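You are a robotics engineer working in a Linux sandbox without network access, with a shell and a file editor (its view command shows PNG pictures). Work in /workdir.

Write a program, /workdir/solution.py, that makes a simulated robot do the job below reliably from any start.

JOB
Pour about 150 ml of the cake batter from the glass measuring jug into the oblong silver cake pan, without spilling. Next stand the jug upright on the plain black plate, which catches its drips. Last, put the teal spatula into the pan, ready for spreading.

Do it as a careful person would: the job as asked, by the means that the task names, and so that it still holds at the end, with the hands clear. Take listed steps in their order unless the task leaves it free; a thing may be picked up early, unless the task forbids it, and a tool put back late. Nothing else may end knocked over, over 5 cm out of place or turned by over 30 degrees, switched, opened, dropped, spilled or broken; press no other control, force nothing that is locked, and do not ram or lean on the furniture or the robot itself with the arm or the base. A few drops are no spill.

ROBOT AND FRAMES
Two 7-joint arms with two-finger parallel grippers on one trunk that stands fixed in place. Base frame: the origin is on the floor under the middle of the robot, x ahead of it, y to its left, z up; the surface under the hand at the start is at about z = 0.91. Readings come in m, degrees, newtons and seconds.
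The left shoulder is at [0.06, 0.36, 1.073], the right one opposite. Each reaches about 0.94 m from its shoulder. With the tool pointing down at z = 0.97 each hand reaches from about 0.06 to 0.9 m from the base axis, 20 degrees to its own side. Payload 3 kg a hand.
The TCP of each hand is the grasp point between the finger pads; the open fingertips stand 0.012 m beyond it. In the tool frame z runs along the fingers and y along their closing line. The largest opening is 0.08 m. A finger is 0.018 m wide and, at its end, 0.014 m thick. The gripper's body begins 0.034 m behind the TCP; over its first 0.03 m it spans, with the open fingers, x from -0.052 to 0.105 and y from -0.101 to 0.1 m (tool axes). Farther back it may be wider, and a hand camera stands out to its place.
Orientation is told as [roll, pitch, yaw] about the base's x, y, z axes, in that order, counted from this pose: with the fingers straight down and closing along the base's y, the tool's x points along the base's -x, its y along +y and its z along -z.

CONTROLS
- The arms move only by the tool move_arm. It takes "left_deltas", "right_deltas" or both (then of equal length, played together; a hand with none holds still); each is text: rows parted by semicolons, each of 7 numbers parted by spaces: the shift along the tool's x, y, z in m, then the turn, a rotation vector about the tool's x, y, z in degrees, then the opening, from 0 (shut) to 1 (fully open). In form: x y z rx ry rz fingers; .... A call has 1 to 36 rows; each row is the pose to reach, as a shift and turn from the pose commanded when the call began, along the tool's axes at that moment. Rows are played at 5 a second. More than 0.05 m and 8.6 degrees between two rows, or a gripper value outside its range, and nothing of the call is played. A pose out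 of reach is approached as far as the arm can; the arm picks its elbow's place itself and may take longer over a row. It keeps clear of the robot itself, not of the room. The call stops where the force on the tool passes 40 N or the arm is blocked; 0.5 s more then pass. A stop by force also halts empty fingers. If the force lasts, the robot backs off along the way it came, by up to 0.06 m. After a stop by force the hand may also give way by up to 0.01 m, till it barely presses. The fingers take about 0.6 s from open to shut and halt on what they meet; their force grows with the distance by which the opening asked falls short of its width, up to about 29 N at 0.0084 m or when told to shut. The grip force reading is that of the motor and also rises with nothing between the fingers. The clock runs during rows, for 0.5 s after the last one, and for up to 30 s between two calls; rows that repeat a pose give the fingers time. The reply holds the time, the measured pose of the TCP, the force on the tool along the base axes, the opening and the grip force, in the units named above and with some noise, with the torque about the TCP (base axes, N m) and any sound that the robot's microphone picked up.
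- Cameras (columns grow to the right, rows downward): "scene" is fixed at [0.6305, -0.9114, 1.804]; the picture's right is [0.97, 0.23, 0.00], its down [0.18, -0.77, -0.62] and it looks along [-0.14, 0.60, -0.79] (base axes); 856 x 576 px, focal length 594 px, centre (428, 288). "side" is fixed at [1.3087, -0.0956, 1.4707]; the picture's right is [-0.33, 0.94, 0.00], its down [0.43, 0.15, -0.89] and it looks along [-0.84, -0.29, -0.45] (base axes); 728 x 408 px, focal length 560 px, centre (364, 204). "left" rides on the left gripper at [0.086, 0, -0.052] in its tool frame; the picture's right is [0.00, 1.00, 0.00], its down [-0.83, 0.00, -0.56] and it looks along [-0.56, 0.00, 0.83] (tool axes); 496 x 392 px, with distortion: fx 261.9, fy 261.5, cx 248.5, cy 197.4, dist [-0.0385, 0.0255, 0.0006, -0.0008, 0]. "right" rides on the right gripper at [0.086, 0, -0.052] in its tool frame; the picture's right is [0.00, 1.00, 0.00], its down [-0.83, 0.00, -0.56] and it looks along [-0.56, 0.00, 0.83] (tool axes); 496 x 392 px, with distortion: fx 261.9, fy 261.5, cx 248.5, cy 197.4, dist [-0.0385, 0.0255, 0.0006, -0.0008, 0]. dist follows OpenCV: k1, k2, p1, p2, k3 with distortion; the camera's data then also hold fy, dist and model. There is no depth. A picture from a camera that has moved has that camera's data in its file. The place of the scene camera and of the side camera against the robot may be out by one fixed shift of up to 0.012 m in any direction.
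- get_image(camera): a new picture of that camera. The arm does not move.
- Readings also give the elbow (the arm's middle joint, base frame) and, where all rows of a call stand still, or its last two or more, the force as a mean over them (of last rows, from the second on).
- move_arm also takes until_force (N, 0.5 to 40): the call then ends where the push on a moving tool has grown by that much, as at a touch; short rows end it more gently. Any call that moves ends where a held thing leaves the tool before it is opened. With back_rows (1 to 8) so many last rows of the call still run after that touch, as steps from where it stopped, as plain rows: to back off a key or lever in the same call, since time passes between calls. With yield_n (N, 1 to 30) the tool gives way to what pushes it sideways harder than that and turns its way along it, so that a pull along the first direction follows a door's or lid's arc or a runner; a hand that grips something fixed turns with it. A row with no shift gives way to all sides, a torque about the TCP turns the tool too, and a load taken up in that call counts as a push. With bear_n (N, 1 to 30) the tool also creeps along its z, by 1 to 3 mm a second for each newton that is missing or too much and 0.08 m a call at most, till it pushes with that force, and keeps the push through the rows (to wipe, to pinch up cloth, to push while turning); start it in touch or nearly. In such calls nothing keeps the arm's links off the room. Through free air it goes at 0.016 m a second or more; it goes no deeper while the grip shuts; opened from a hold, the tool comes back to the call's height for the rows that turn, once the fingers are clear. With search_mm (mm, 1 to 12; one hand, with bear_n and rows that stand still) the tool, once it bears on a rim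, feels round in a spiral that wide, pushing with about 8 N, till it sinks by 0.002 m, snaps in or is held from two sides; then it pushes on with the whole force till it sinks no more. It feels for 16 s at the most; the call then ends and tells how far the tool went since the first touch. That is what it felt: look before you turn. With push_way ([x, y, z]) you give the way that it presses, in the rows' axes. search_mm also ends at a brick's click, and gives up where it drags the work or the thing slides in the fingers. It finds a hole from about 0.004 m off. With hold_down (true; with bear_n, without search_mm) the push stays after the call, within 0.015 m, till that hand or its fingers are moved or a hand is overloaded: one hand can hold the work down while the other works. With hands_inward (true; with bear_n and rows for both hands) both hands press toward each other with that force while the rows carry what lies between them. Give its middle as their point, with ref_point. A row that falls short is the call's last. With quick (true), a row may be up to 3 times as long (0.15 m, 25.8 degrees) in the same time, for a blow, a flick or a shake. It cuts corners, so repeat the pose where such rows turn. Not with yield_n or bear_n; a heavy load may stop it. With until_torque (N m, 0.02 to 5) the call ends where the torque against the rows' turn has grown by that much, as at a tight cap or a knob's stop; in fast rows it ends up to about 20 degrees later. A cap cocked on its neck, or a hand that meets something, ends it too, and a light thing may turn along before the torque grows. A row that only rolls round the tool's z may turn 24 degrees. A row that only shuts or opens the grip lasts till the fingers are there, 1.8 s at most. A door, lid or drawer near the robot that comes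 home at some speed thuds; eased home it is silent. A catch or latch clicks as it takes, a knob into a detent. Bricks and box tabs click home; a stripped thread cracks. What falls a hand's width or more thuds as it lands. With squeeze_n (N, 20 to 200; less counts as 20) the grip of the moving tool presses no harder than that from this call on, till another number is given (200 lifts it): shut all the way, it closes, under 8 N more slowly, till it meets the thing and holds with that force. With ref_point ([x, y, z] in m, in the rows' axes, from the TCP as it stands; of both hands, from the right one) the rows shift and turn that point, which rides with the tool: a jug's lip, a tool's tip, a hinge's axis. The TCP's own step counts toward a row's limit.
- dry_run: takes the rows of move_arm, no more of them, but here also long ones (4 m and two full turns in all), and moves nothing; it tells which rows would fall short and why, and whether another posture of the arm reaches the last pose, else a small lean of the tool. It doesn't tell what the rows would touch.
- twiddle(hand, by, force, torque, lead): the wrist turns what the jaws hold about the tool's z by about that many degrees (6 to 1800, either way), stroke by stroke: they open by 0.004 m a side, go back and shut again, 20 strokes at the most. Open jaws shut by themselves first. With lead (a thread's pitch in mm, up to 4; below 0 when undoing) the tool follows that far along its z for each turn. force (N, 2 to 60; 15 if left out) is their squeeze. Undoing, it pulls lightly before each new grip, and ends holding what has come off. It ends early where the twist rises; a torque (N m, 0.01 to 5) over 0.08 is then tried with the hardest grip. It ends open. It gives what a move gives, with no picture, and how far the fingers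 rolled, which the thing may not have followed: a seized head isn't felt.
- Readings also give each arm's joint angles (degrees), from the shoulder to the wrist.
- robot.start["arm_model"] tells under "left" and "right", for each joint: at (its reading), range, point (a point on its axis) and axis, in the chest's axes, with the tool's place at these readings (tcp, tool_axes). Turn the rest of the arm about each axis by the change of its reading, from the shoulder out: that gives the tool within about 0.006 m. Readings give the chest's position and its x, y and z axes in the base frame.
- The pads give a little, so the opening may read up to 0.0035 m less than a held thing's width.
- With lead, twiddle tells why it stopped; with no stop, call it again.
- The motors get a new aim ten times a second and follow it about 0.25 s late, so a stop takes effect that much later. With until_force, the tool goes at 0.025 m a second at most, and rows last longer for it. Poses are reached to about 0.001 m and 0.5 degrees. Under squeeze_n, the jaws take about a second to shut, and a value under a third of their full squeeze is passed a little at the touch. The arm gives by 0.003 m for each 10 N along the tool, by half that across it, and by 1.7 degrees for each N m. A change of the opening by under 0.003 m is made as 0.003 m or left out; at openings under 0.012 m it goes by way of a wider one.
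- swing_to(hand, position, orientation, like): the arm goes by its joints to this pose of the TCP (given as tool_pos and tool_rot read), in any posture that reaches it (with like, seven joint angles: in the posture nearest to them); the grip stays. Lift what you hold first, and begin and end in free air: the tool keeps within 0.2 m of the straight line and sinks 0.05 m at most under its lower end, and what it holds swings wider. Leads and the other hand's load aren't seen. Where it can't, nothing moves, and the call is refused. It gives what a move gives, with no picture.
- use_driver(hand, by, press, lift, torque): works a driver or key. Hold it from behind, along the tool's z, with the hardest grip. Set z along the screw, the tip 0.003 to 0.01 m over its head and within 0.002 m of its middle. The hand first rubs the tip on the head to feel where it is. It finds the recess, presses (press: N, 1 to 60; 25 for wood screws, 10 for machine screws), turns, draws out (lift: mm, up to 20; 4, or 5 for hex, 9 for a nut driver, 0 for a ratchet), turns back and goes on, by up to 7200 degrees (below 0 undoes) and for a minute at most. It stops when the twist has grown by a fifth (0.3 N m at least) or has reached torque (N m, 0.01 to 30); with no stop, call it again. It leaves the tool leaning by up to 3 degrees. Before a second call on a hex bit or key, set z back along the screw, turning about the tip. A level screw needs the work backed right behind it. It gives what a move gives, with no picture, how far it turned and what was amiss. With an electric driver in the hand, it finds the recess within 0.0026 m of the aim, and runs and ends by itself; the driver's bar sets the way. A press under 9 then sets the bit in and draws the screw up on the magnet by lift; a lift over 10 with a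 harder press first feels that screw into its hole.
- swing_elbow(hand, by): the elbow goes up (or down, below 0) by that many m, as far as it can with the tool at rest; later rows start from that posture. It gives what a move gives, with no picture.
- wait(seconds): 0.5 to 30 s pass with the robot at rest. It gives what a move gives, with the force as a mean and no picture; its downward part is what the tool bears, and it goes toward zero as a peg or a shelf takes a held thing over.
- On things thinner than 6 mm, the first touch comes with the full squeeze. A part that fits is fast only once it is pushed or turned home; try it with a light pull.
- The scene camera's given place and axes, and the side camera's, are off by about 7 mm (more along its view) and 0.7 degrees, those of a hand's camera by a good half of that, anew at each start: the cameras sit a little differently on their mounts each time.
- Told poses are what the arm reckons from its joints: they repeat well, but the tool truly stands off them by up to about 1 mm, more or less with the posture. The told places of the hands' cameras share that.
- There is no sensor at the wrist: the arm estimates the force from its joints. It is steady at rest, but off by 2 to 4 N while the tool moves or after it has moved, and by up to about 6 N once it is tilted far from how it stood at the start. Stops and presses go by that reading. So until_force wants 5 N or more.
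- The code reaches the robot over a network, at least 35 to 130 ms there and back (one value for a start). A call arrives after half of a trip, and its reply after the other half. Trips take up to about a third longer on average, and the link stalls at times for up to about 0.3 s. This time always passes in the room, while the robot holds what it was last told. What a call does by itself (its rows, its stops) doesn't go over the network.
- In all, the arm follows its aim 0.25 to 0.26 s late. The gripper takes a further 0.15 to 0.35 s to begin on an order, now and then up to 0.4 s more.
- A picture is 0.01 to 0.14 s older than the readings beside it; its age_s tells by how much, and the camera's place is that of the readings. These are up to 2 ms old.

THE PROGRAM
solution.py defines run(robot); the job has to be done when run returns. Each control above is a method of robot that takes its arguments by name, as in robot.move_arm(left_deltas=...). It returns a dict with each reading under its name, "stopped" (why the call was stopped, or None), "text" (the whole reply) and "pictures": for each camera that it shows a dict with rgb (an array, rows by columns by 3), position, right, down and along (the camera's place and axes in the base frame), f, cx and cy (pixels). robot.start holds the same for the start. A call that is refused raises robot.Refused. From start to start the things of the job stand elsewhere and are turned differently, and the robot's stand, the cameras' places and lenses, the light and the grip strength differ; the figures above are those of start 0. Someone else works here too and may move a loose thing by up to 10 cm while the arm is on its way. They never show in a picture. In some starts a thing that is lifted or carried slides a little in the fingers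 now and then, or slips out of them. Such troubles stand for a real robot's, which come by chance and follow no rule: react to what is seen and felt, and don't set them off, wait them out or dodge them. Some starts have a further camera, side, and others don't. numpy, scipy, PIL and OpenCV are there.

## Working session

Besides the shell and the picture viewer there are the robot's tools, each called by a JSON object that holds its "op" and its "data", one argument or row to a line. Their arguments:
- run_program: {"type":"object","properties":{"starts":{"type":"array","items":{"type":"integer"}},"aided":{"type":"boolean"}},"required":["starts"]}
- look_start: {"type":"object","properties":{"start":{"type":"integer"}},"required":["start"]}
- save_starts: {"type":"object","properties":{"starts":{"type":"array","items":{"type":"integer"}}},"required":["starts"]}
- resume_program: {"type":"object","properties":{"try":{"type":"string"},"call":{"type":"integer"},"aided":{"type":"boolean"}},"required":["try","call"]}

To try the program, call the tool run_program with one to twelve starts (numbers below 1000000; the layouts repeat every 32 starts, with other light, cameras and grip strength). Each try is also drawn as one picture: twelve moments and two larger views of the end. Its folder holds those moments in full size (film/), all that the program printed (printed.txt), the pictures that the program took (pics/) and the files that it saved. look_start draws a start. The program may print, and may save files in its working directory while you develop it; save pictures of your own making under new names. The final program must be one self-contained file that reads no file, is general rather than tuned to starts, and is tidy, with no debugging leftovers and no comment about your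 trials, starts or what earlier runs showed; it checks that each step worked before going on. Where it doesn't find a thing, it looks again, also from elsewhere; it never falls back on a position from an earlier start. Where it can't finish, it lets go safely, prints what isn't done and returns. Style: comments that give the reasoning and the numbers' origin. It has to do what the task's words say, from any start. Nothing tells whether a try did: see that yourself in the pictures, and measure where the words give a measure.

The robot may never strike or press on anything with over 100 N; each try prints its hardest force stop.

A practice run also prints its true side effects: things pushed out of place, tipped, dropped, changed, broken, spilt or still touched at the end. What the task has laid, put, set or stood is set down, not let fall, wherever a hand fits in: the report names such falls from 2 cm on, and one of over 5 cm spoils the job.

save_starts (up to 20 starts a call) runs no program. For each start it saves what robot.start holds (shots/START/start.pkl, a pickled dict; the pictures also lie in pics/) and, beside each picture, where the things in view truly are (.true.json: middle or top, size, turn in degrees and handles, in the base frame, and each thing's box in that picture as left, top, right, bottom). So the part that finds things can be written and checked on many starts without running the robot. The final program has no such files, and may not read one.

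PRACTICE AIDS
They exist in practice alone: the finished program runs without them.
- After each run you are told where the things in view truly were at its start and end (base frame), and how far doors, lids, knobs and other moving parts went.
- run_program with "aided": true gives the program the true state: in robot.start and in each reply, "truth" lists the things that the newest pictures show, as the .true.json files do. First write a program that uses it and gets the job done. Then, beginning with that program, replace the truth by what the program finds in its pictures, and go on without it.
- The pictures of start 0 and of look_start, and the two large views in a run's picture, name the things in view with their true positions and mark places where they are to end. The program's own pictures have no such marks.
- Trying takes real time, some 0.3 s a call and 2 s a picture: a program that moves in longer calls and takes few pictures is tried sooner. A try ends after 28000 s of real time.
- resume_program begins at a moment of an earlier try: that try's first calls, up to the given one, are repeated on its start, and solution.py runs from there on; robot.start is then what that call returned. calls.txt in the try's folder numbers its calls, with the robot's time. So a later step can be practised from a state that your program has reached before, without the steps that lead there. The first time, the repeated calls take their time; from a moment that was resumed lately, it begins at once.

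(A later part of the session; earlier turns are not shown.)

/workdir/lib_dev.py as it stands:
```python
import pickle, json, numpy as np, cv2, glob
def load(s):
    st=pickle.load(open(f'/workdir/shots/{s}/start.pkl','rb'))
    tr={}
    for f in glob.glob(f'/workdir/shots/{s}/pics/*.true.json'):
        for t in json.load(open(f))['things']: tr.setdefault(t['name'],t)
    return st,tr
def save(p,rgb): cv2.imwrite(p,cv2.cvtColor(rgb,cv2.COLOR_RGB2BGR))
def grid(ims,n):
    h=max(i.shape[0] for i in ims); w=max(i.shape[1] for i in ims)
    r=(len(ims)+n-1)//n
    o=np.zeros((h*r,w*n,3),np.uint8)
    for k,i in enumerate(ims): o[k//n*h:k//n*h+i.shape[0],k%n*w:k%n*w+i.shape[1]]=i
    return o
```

View /workdir/pics/a.png

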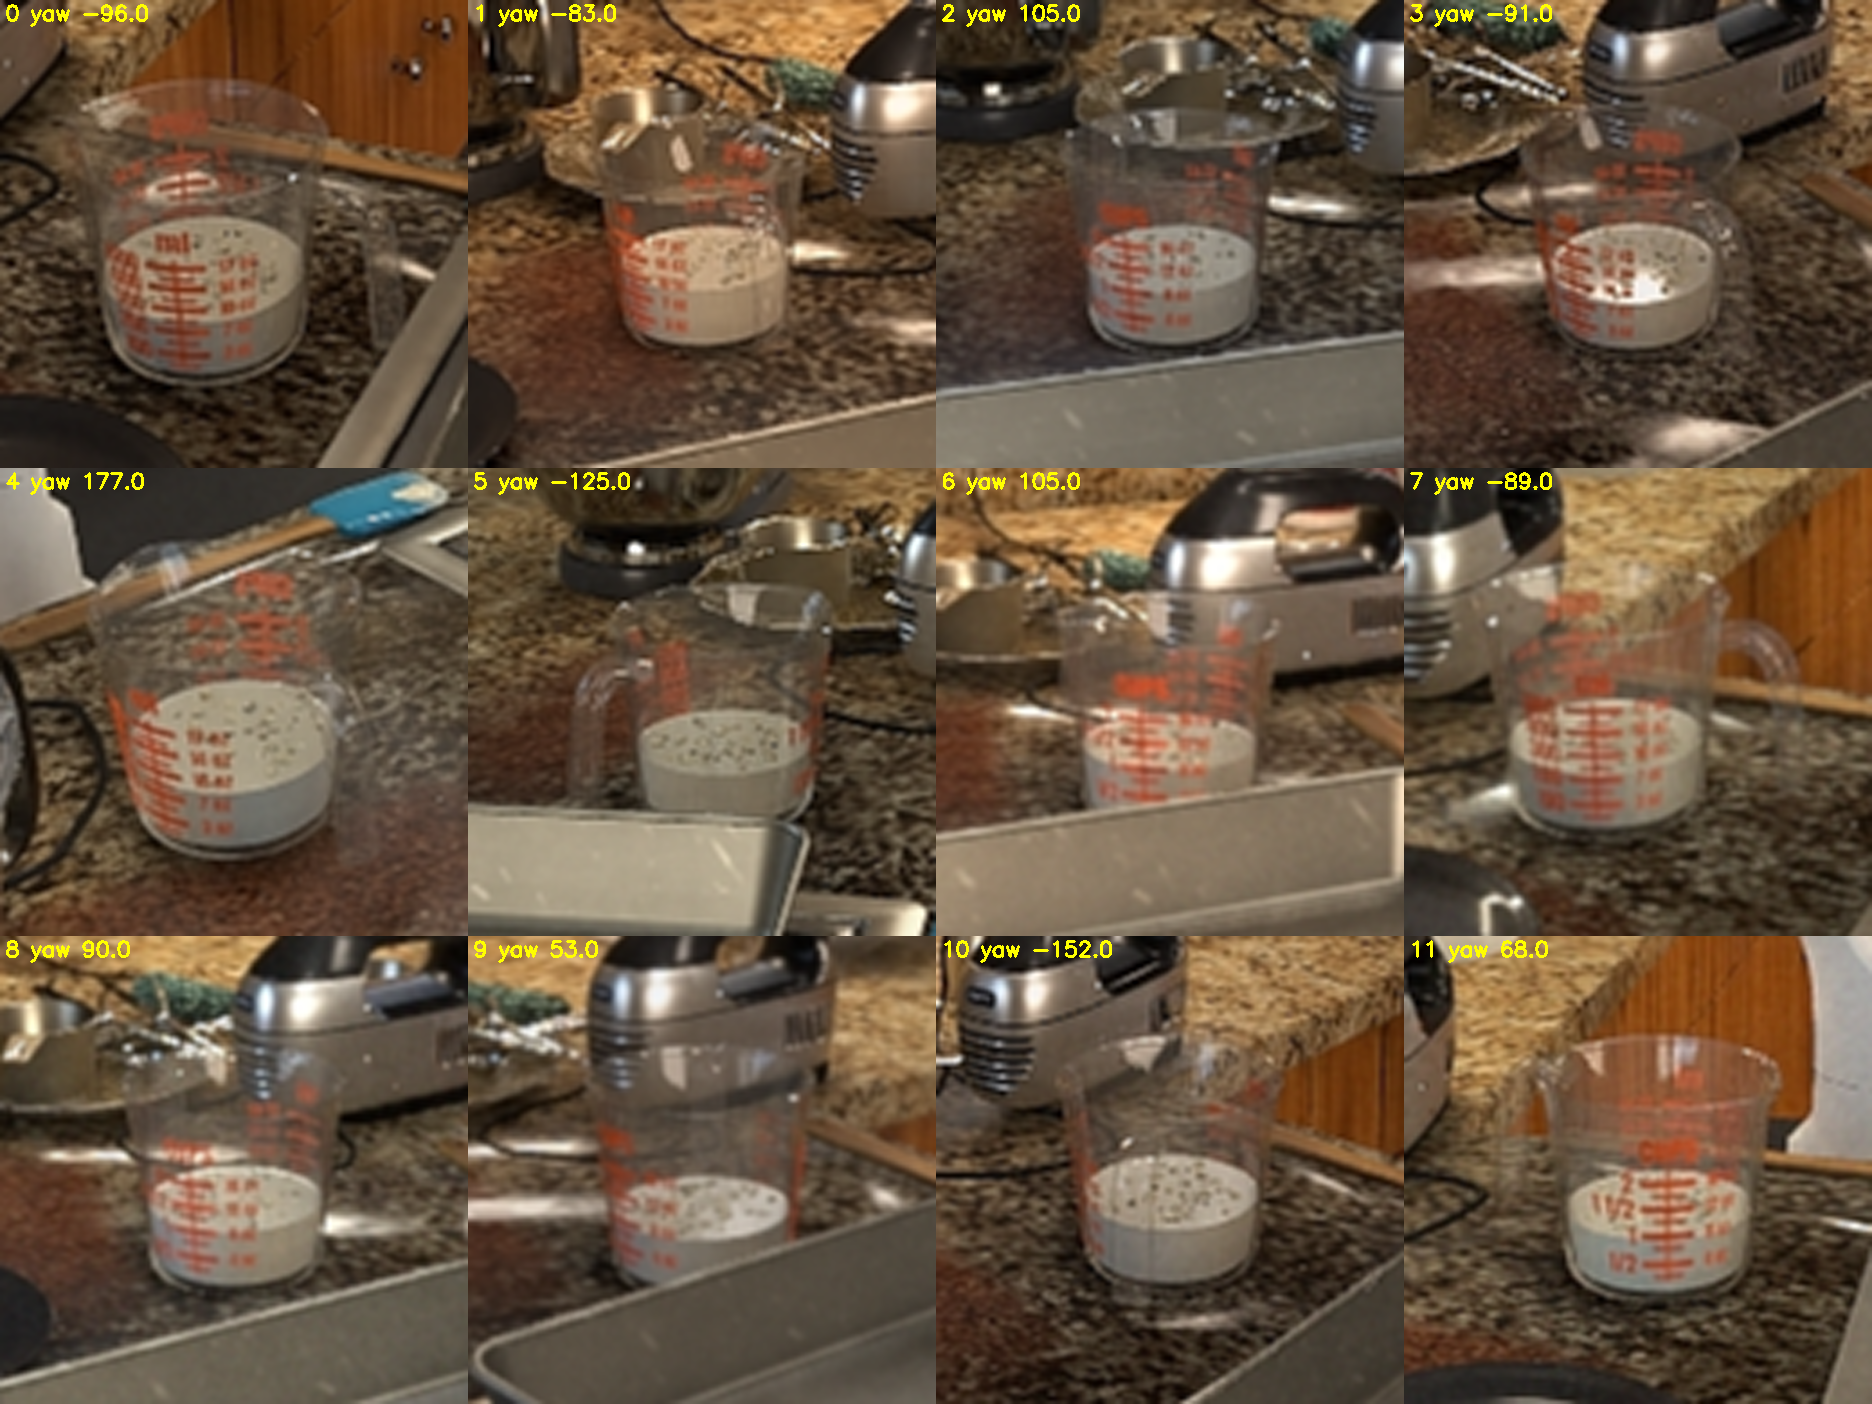

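View /workdir/pics/b.png

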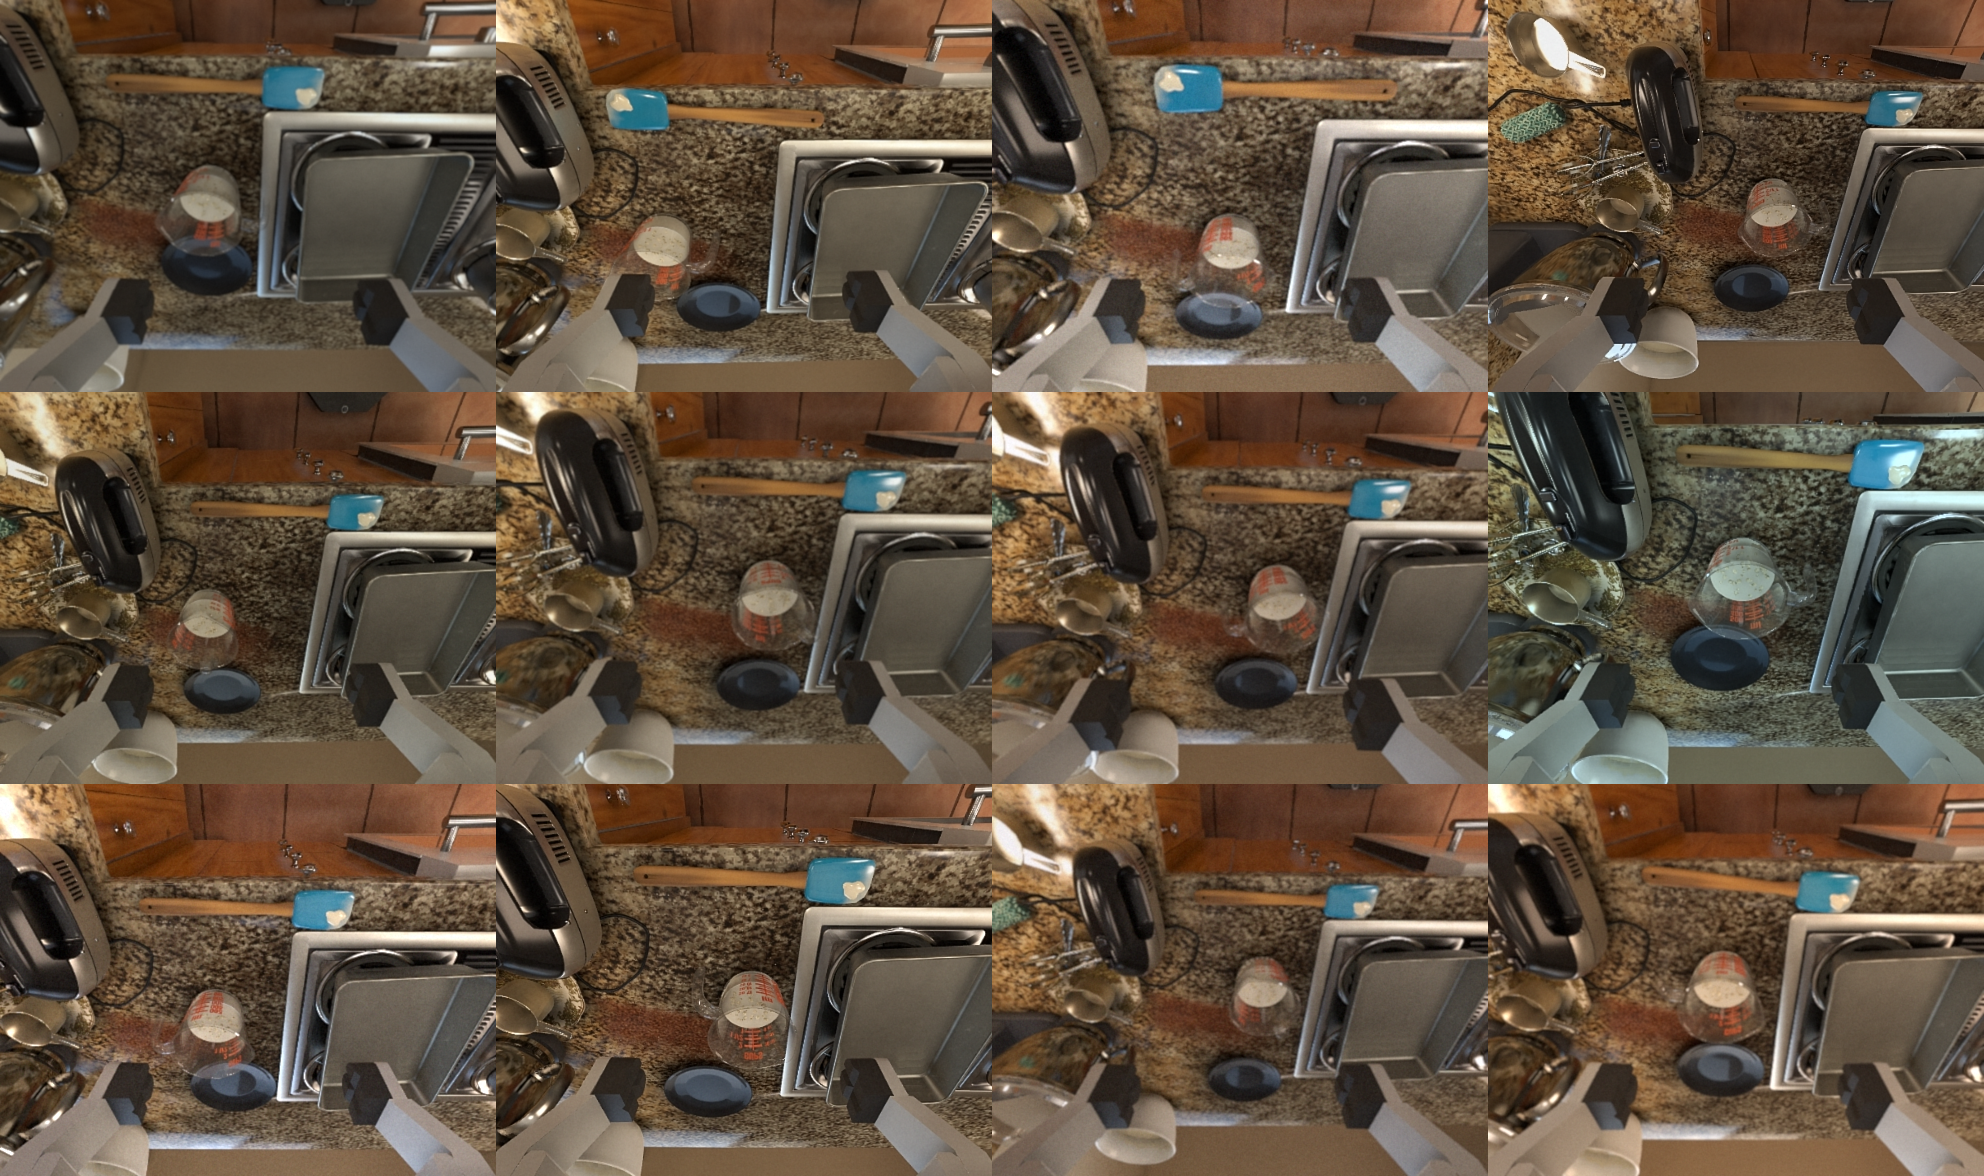

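```bash
cd /workdir; cat > base_exp.py <<'E'
import numpy as np, cv2, pickle, json
from scipy.spatial.transform import Rotation as Rot, Slerp
R0=np.diag([-1.,1,-1])
CAM_T=np.array([0.086,0,-0.052])
def rz(a): return Rot.from_euler('z',a,degrees=True).as_matrix()
def ry(a): return Rot.from_euler('y',a,degrees=True).as_matrix()
def rx(a): return Rot.from_euler('x',a,degrees=True).as_matrix()
class Arm:
    def __init__(s,robot,side):
        s.robot=robot; s.side=side; s.last=robot.start; s.grip=1.0 if robot.start[side+'_gripper_width']>0.07 else 0.0; s.sync()
    def meas(s):
        return np.array(s.last[s.side+'_tool_pos']),Rot.from_euler('xyz',s.last[s.side+'_tool_rot'],degrees=True).as_matrix()@R0
    def sync(s): s.p,s.R=s.meas()
    def play(s,poses,grip=None,**kw):
        if grip is not None: s.grip=grip
        for i in range(0,len(poses),36):
            ch=poses[i:i+36]
            rows=['%.5f %.5f %.5f %.3f %.3f %.3f %.4f'%(*(s.R.T@(p-s.p)),*Rot.from_matrix(s.R.T@R).as_rotvec(degrees=True),s.grip) for p,R in ch]
            s.last=s.robot.move_arm(**{s.side+'_deltas':';'.join(rows)},**kw)
            if s.last['stopped']:
                print('STOP',s.last['stopped']); s.sync(); return s.last
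            s.p,s.R=ch[-1]
        return s.last
    def line(s,p,R=None,v=0.035,w=6,p0=None,Ra=None):
        p=np.array(p,float); R=s.R if R is None else R
        p0=s.p if p0 is None else p0; Ra=s.R if Ra is None else Ra
        rv=Rot.from_matrix(R@Ra.T).as_rotvec()
        n=int(max(1,np.ceil(np.linalg.norm(p-p0)/v),np.ceil(np.degrees(np.linalg.norm(rv))/w)))
        return [(p0+(p-p0)*k/n,Rot.from_rotvec(rv*k/n).as_matrix()@Ra) for k in range(1,n+1)]
    def go(s,p,R=None,v=0.035,w=6,grip=None,hold=1,**kw):
        L=s.line(p,R,v,w); L+= [L[-1]]*hold
        return s.play(L,grip,**kw)
    def show(s,tag=''):
        l=s.last; k=s.side
        print(tag,l['time'],l[k+'_tool_pos'],l[k+'_tool_rot'],'F',l[k+'_wrist_force'],'T',l[k+'_ft_torque'],'w',l[k+'_gripper_width'],l[k+'_grip_force'],'q',l[k+'_joint angles'])
def thing(r,name):
    for t in r['truth']:
        if t['name']==name: return t
E
cat base_exp.py > solution.py; cat >> solution.py <<'E'
def run(robot):
    print(robot.start['truth'])
    a=Arm(robot,'right')
    j=thing(robot.start,'glass measuring jug')
    c=np.array(j['centre']); 
    out=[]
    for yaw,pitch,d in [(0,0,0.25),(0,0,0.18),(0,20,0.2),(0,34,0.2),(0,-20,0.2),(-45,0,0.2),(-90,0,.2),(-90,-20,.2),(-135,0,.2),(-60,0,.25),(0,0,.25),(45,0,.2),(90,0,.2),(135,0,.2)]:
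        R=rz(yaw)@ry(pitch)@R0
        al=R@np.array([-0.56,0,0.83])
        cam=c+[0,0,0.02]-al*d
        p=cam-R@CAM_T
        if p[2]<1.06: p[2]=1.06
        r=a.go(p,R); a.show(str((yaw,pitch,d)))
        if not out: print(r['text'], list(r['pictures']))
        r=robot.get_image(camera='right')
        if not out: print(r['text'], list(r['pictures']))
        out.append(r)
    pickle.dump(out,open('views.pkl','wb'))
E
```

```text
(no output)
```

{"op": "run_program", "data": {
  "starts": [3],
  "aided": true
}}

```text
start 3: the program ran to its end; ended at 36 s after 28 calls; force stops 0; side effects: none; picture: runs/002_start3/film.png
truly, at the start (base frame, m): glass measuring jug middle [0.605, -0.456, 0.965], turned -91.0 degrees; oblong cake pan middle [0.665, -0.132, 0.953], turned 93.0 degrees; side plate middle [0.888, -0.506, 0.92], turned -98.0 degrees; teal spatula middle [0.417, -0.394, 0.915], turned 89.0 degrees; beater eject button middle [0.424, -0.645, 1.064], slid to -0.0 (shut 0.0, open 0.004); hand mixer speed slider middle [0.455, -0.642, 1.065], slid to 0.0 (shut 0.0, open 0.012); hand mixer middle [0.42, -0.654, 0.985], turned 95.0 degrees; measuring spoon middle [0.516, -0.728, 0.929], turned -65.0 degrees
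truly, at the end (base frame, m): glass measuring jug middle [0.605, -0.456, 0.965], turned -91.0 degrees; oblong cake pan middle [0.665, -0.132, 0.953], turned 93.0 degrees; side plate middle [0.888, -0.506, 0.92], turned -98.0 degrees; teal spatula middle [0.417, -0.394, 0.915], turned 89.0 degrees; hand mixer speed slider middle [0.455, -0.642, 1.065], slid to 0.0 (shut 0.0, open 0.012); hand mixer middle [0.42, -0.654, 0.985], turned 95.0 degrees; measuring spoon middle [0.516, -0.728, 0.929], turned -65.0 degrees; large measuring cup middle [0.624, -0.753, 0.942], turned 61.0 degrees; leaf-patterned plate middle [0.586, -0.772, 0.922], turned 100.0 degrees; ornate teaspoon middle [0.505, -0.791, 0.931], turned -25.0 degrees; steel mixer bowl middle [0.732, -0.816, 1.029], turned 109.0 degrees; clear bowl cover middle [0.74, -0.841, 1.142], turned 90.0 degrees; steel beater middle [0.505, -0.778, 0.942], turned 11.0 degrees; steel beater middle [0.54, -0.791, 0.946], turned 94.0 degrees; hand mixer cord middle [0.473, -0.833, 0.929]; stand mixer whisk middle [0.74, -0.847, 1.314], turned to 0.0 degrees (shut 0.0, open 360.0)
truly, parts that move: beater eject button slides from 0 (shut) to 4 (open) mm: -0 at the start, -0 to -0 on the way, -0 at the end; hand mixer speed slider slides from 0 (shut) to 12 (open) mm: 0 at the start, 0 to 0 on the way, 0 at the end; top peninsula drawer slides from 0 (shut) to 475 (open) mm: 0 at the start, 0 to 0 on the way, 0 at the end; stand mixer whisk turns from 0 (shut) to 360 (open) degrees: 0 at the start, 0 to 0 on the way, 0 at the end
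.4]
right_ft_torque: [-0.08, -0.11, -0.15]
right_gripper_width: 0.08
right_grip_force: 0.0
right_joint angles: [-14.9, -10.6, 3.6, 120.1, 0.7, 70.6, -11.6]
right_elbow: [0.0841, -0.3611, 1.3991]
right joints allow a turn about the tool's z of: [130.0, -200.0]
chest position: [0.0, -0.0, 1.0729]
chest axes: [[1.0, 0.0001, 0.0], [-0.0001, 1.0, 0.0], [0.0, 0.0, 1.0]] []
taken ['right']
(0, 0, 0.18) 3.8 [0.5906, -0.4562, 1.0824] [0.0, 0.1, 0.0] F [-0.4, 0.0, 0.7] T [-0.01, -0.05, -0.17] w 0.08 0.0 q [-14.3, -1.9, 4.0, 119.0, 0.1, 62.9, -10.4]
(0, 20, 0.2) 5.7 [0.6192, -0.4561, 1.1008] [0.1, 20.1, 0.0] F [0.2, 0.1, -0.7] T [0.08, -0.1, -0.2] w 0.08 0.0 q [-12.7, 15.4, 4.6, 91.3, -3.8, 93.3, -7.6]
(0, 34, 0.2) 7.1 [0.6469, -0.4562, 1.0939] [0.1, 34.0, -0.1] F [0.2, -0.2, 1.6] T [0.0, -0.35, -0.13] w 0.08 0.1 q [-10.4, 33.8, 4.3, 64.8, -6.2, 115.3, -6.9]
(0, -20, 0.2) 9.9 [0.5413, -0.4567, 1.0839] [0.0, -20.0, 0.1] F [-0.1, 1.4, 0.4] T [-0.16, -0.03, -0.19] w 0.08 0.0 q [-13.3, -18.9, 1.2, 143.3, 7.6, 36.2, -17.5]
(-45, 0, 0.2) 12.6 [0.5869, -0.4377, 1.0988] [-0.1, -0.1, -45.0] F [0.4, 0.3, 0.4] T [-0.13, 0.01, -0.16] w 0.08 0.0 q [-18.8, -3.8, 10.2, 118.8, 0.5, 64.9, 36.2]
(-90, 0, 0.2) 15.0 [0.6052, -0.4305, 1.0993] [-0.1, 0.1, -89.8] F [-0.2, -0.9, 1.3] T [0.19, -0.07, -0.2] w 0.08 0.0 q [-18.6, -0.8, 11.1, 115.2, 0.2, 65.6, 82.3]
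(-90, -20, 0.2) 16.7 [0.6056, -0.3925, 1.0834] [-0.1, -20.0, -90.2] F [-1.0, 0.2, 1.9] T [0.06, -0.13, -0.17] w 0.08 0.0 q [-13.7, -0.1, 16.3, 117.7, -22.1, 65.2, 102.6]
(-135, 0, 0.2) 21.9 [0.6236, -0.4382, 1.0995] [0.0, 0.1, -135.0] F [-0.1, 0.4, 0.3] T [-0.06, -0.05, -0.2] w 0.08 0.1 q [-110.1, -39.5, 85.4, 108.6, 40.4, 78.6, 99.4]
(-60, 0, 0.25) 25.3 [0.5781, -0.4091, 1.1402] [0.1, 0.0, -60.0] F [-0.4, 1.4, 1.8] T [-0.08, 0.03, -0.12] w 0.08 0.1 q [-85.6, -26.1, 69.6, 115.4, 25.3, 75.7, 35.2]
(0, 0, 0.25) 28.1 [0.5512, -0.4559, 1.1404] [0.1, -0.2, 0.1] F [0.0, 1.0, 0.6] T [-0.06, -0.1, -0.14] w 0.08 0.1 q [-72.5, -19.8, 54.9, 119.8, 17.0, 72.5, -24.6]
(45, 0, 0.2) 30.6 [0.5867, -0.4748, 1.099] [0.0, -0.1, 45.2] F [-0.1, 0.6, 1.5] T [-0.1, -0.13, -0.12] w 0.08 0.1 q [-67.7, -4.6, 54.2, 117.5, 4.1, 65.2, -60.5]
(90, 0, 0.2) 33.0 [0.6053, -0.4817, 1.0994] [0.1, 0.0, 90.0] F [0.3, 0.6, -0.2] T [-0.09, -0.06, -0.27] w 0.08 0.0 q [-64.3, 1.2, 52.1, 113.3, -1.1, 66.0, -101.8]
(135, 0, 0.2) 35.5 [0.6234, -0.4745, 1.0993] [0.2, 0.1, 135.2] F [0.2, 0.7, 0.8] T [-0.1, -0.05, -0.34] w 0.08 0.0 q [-67.9, 6.6, 58.6, 109.8, -6.4, 66.9, -142.1]
```

```bash
cd /workdir; ls runs/002_start3 runs/002_start3/pics | head -40; head -c 1500 runs/002_start3/printed.txt; python3 -c "
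from lib_dev import *
v=pickle.load(open('runs/002_start3/views.pkl','rb'))
print(v[0].keys())
save('pics/a.png',grid([r['pictures']['right']['rgb'] for r in v[:12]],4))
"
```

```text
runs/002_start3:
calls.txt
film
film.png
pics
printed.txt
solution.py
views.pkl

runs/002_start3/pics:
000_left.json
000_left.png
000_right.json
000_right.png
000_scene.json
000_scene.png
000_side.json
000_side.png
002_right.json
002_right.png
004_right.json
004_right.png
007_right.json
007_right.png
009_right.json
009_right.png
011_right.json
011_right.png
014_right.json
014_right.png
016_right.json
016_right.png
018_right.json
018_right.png
021_right.json
021_right.png
023_right.json
023_right.png
026_right.json
026_right.png
[{'name': 'glass measuring jug', 'centre': [0.605, -0.456, 0.965], 'size': [0.176, 0.124, 0.111], 'yaw': -91.0, 'tilt': 0, 'foot_top_z': [0.91, 1.021]}, {'name': 'oblong cake pan', 'centre': [0.665, -0.132, 0.953], 'size': [0.241, 0.34, 0.058], 'yaw': 93.0, 'tilt': 0, 'foot_top_z': [0.924, 0.982]}, {'name': 'side plate', 'centre': [0.888, -0.506, 0.92], 'size': [0.2, 0.197, 0.02], 'yaw': -98.0, 'tilt': 0, 'foot_top_z': [0.91, 0.93]}, {'name': 'teal spatula', 'centre': [0.417, -0.394, 0.915], 'size': [0.311, 0.058, 0.011], 'yaw': 89.0, 'tilt': 1, 'foot_top_z': [0.909, 0.922]}, {'name': 'beater eject button', 'centre': [0.424, -0.645, 1.064], 'moves': 'slides', 'axis': [0.0, 0.0, -1.0], 'now': -0.0, 'shut_open': [0.0, 0.004]}, {'name': 'hand mixer speed slider', 'centre': [0.455, -0.642, 1.065], 'handles': [[0.455, -0.642, 1.066]], 'moves': 'slides', 'axis': [-1.0, -0.08, 0.0], 'now': 0.0, 'shut_open': [0.0, 0.012]}, {'name': 'hand mixer', 'centre': [0.42, -0.654, 0.985], 'size': [0.104, 0.198, 0.15], 'yaw': 95.0, 'tilt': 0, 'foot_top_z': [0.91, 1.061], 'handles': [[0.398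, -0.647, 1.043]]}, {'name': 'measuring spoon', 'centre': [0.516, -0.728, 0.929], 'size': [0.115, 0.027, 0.012], 'yaw': -65.0, 'tilt': 10, 'foot_top_z': [0.913, 0.945]}]
(0, 0, 0.25) 2.4 [0.5509, -0.4559, 1.1407] [0.0, 0.1, 0.0] F [0.0, 0.1, 0.4] T [-0.08, -0.11, -0.15] w 0.08 0.0 q [-14.9, -10.6, 3.6, 120.1, 0.7, 70.6, -11.6]
time: 2.4
left_tool_pos: [0.4858, -0.0031, 1.3034]
left_tool_rot: [0.0, 0.0, 0.1]
lefdict_keys(['stopped', 'text', 'taken', 'truth', 'pictures'])
```

View /workdir/pics/a.png

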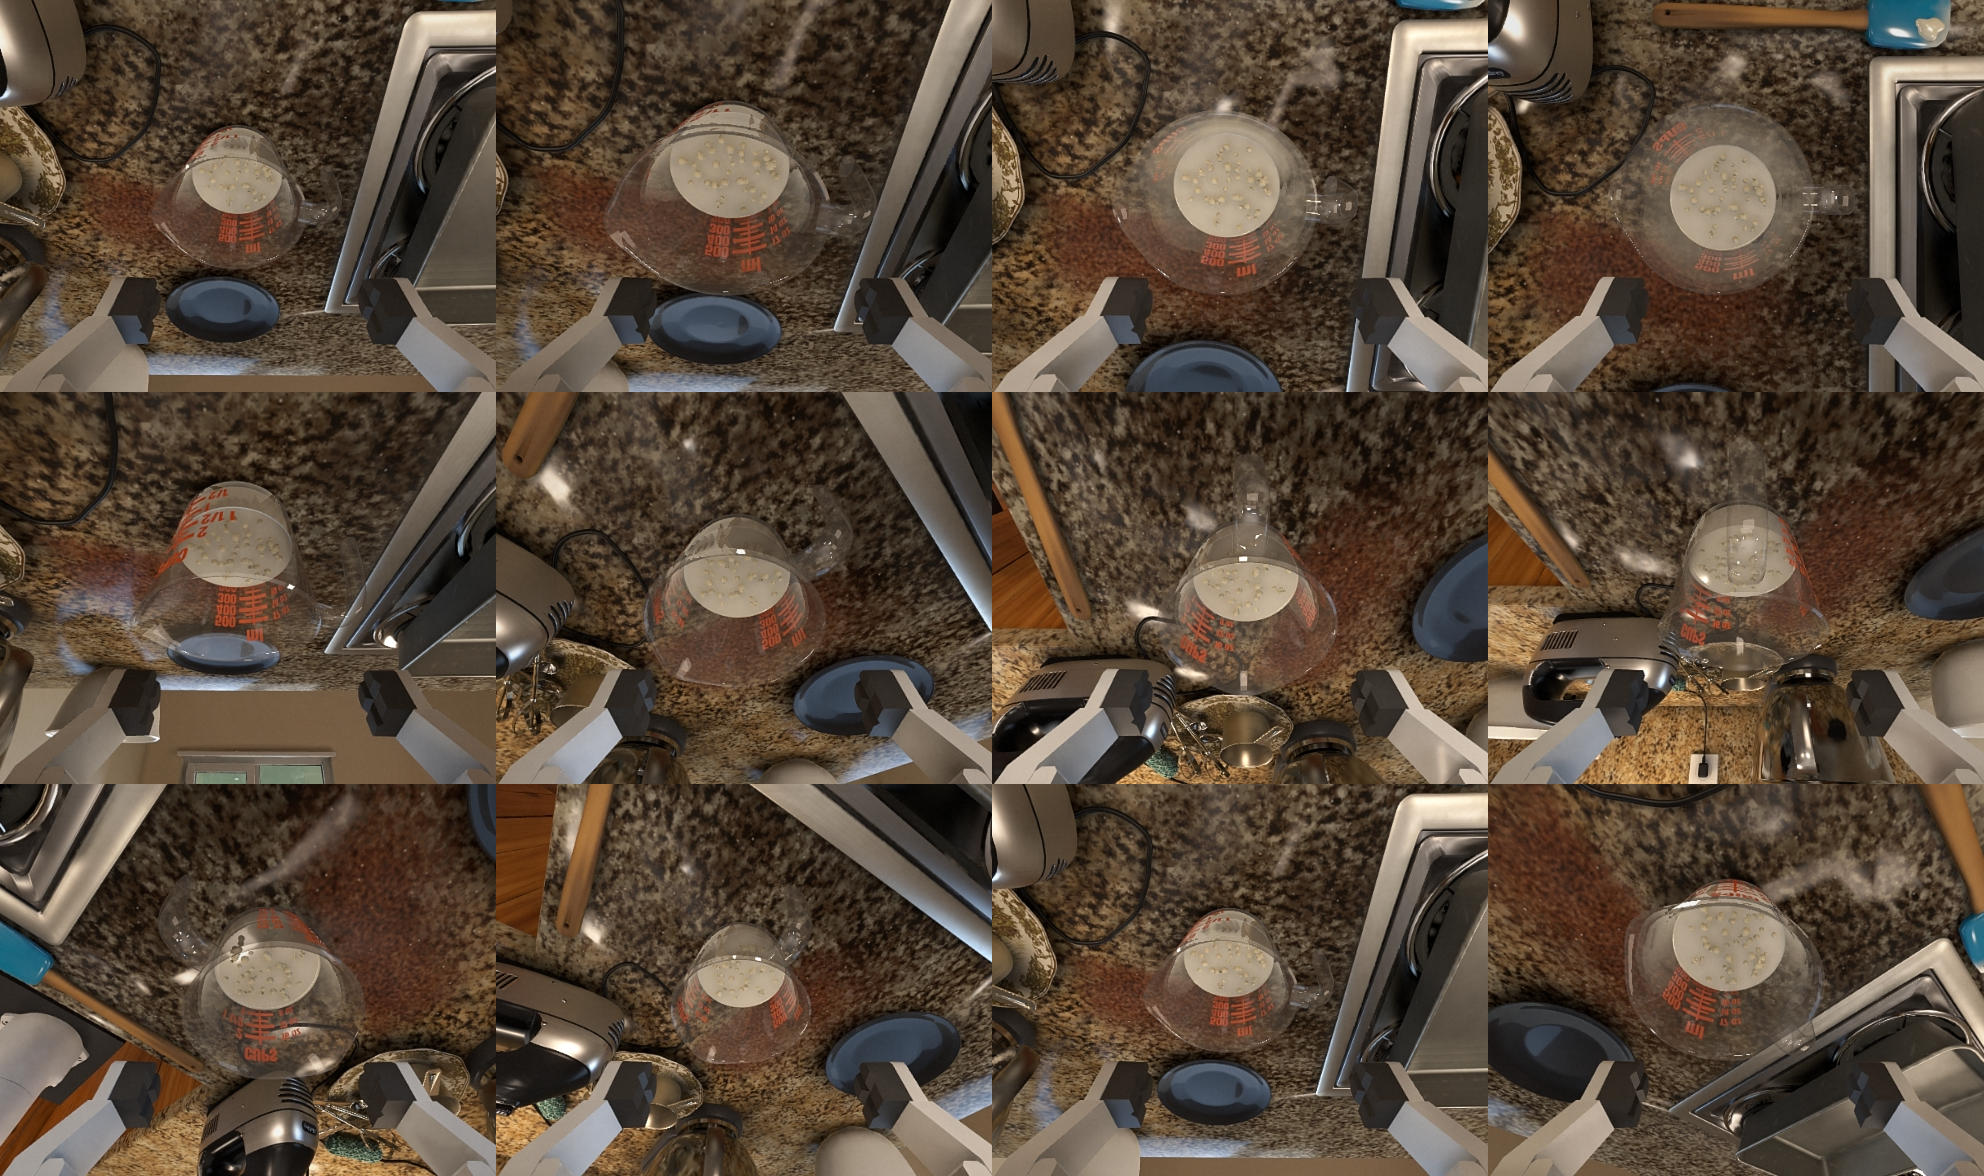

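```bash
cd /workdir; cat >> lib_dev.py <<'E'
from scipy.spatial.transform import Rotation as Rot
from scipy.optimize import least_squares
class Cam:
    def __init__(s,p,corr=None):
        s.pic=p; s.rgb=p['rgb']
        A=np.array([p['right'],p['down'],p['along']],float).T
        u,_,vt=np.linalg.svd(A); s.R0=u@vt; s.p0=np.array(p['position'],float)
        s.fx=p['f']; s.fy=p.get('fy',p['f']); s.cx=p['cx']; s.cy=p['cy']; s.d=np.array(p.get('dist',[0]*5),float)
        s.K=np.array([[s.fx,0,s.cx],[0,s.fy,s.cy],[0,0,1]])
        s.set(np.zeros(6) if corr is None else corr)
    def set(s,c):
        s.p=s.p0+s.R0@c[:3]; s.R=s.R0@Rot.from_rotvec(c[3:6]).as_matrix()
    def proj(s,P):
        q=(np.asarray(P,float)-s.p)@s.R
        z=np.maximum(q[...,2],1e-4); x=q[...,0]/z; y=q[...,1]/z
        k1,k2,p1,p2,k3=s.d; r2=x*x+y*y; f=1+r2*(k1+r2*(k2+r2*k3))
        return np.stack([s.fx*(x*f+2*p1*x*y+p2*(r2+2*x*x))+s.cx,s.fy*(y*f+p1*(r2+2*y*y)+2*p2*x*y)+s.cy],-1)
    def rays(s,uv):
        n=cv2.undistortPoints(np.asarray(uv,float).reshape(-1,1,2),s.K,s.d).reshape(-1,2)
        d=np.c_[n,np.ones(len(n))]@s.R.T
        return d/np.linalg.norm(d,axis=1,keepdims=True)
    def hit(s,uv,z):
        d=s.rays(uv); return s.p+d*((z-s.p[2])/d[:,2])[:,None]
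    def sample(s,P,img=None,interp=cv2.INTER_LINEAR):
        uv=s.proj(P).astype(np.float32)
        return cv2.remap(s.rgb if img is None else img,uv[...,0],uv[...,1],interp)
def plane(x0,x1,y0,y1,z,res):
    X,Y=np.meshgrid(np.arange(x0,x1,res),np.arange(y0,y1,res),indexing='ij')
    return np.stack([X,Y,np.full_like(X,z)],-1)
def handeye(cams,c,z=0.91,free_z=True,half=0.22):
    res=0.001
    G=plane(c[0]-half,c[0]+half,c[1]-half,c[1]+half,z,res)
    sift=cv2.SIFT_create(1500)
    F=[]
    for cam in cams:
        cam.set(np.zeros(6))
        im=cv2.cvtColor(cam.sample(G),cv2.COLOR_RGB2GRAY)
        k,d=sift.detectAndCompute(im,None)
        pt=np.array([q.pt for q in k]); P=np.c_[c[0]-half+pt[:,1]*res,c[1]-half+pt[:,0]*res,np.full(len(pt),z)]
        F.append((P,d,cam.proj(P)))
    M=[]
    for i in range(len(cams)):
        for j in range(i+1,len(cams)):
            ms=cv2.BFMatcher().knnMatch(F[i][1],F[j][1],k=2)
            g=[(m.queryIdx,m.trainIdx) for m,n in ms if m.distance<.7*n.distance and np.linalg.norm(F[i][0][m.queryIdx]-F[j][0][m.trainIdx])<0.02]
            if len(g)>8:
                g=np.array(g); M.append((i,j,F[i][2][g[:,0]],F[j][2][g[:,1]]))
    def f(x):
        for cam in cams: cam.set(x[:6])
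        zz=z+x[6]*free_z
        return np.concatenate([(cams[i].hit(a,zz)-cams[j].hit(b,zz))[:,:2].ravel()*1000 for i,j,a,b in M]+[x[:3]/0.004,x[3:6]/0.007,x[6:]/0.003])
    r=least_squares(f,np.zeros(7),loss='cauchy',f_scale=0.5,x_scale=0.001)
    f(r.x)
    return r.x,np.median(np.abs(r.fun)),sum(len(m[2]) for m in M)
E
python3 -c "
from lib_dev import *
np.set_printoptions(precision=4,suppress=True)
v=pickle.load(open('runs/002_start3/views.pkl','rb'))
cams=[Cam(r['pictures']['right']) for r in v]
c=np.array([0.605,-0.456])
print(handeye(cams,c,free_z=False))
print(handeye(cams[:4],c,free_z=False))
print(handeye([cams[i] for i in (0,6,12)],c,free_z=False))
print(handeye([cams[i] for i in (2,5,11)],c,free_z=False))
x=handeye(cams,c);print(x)
pickle.dump(cams,open('cams3.pkl','wb'))
save('pics/a.png',grid([cv2.resize(cams[i].rgb[60:320,90:400],None,fx=3,fy=3,interpolation=cv2.INTER_CUBIC) for i in (3,4,6,8)],2))
"
```

```text
(array([-0.0045, -0.    , -0.0013, -0.0007, -0.0002, -0.0053,  0.    ]), np.float64(0.2515206853060947), 16018)
(array([ 0.0399,  0.0008, -0.002 , -0.0014, -0.0014, -0.0036,  0.    ]), np.float64(0.15714507023972812), 1588)
(array([-0.0043, -0.0003, -0.0016, -0.0013, -0.0012, -0.0038,  0.    ]), np.float64(0.2339564321007792), 424)
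(array([-0.0051,  0.0003, -0.0043, -0.0002,  0.0031, -0.0078,  0.    ]), np.float64(0.24774328780363675), 461)
(array([-0.0045, -0.    , -0.0012, -0.0007, -0.0001, -0.0053,  0.0001]), np.float64(0.2503523284647091), 16018)
```

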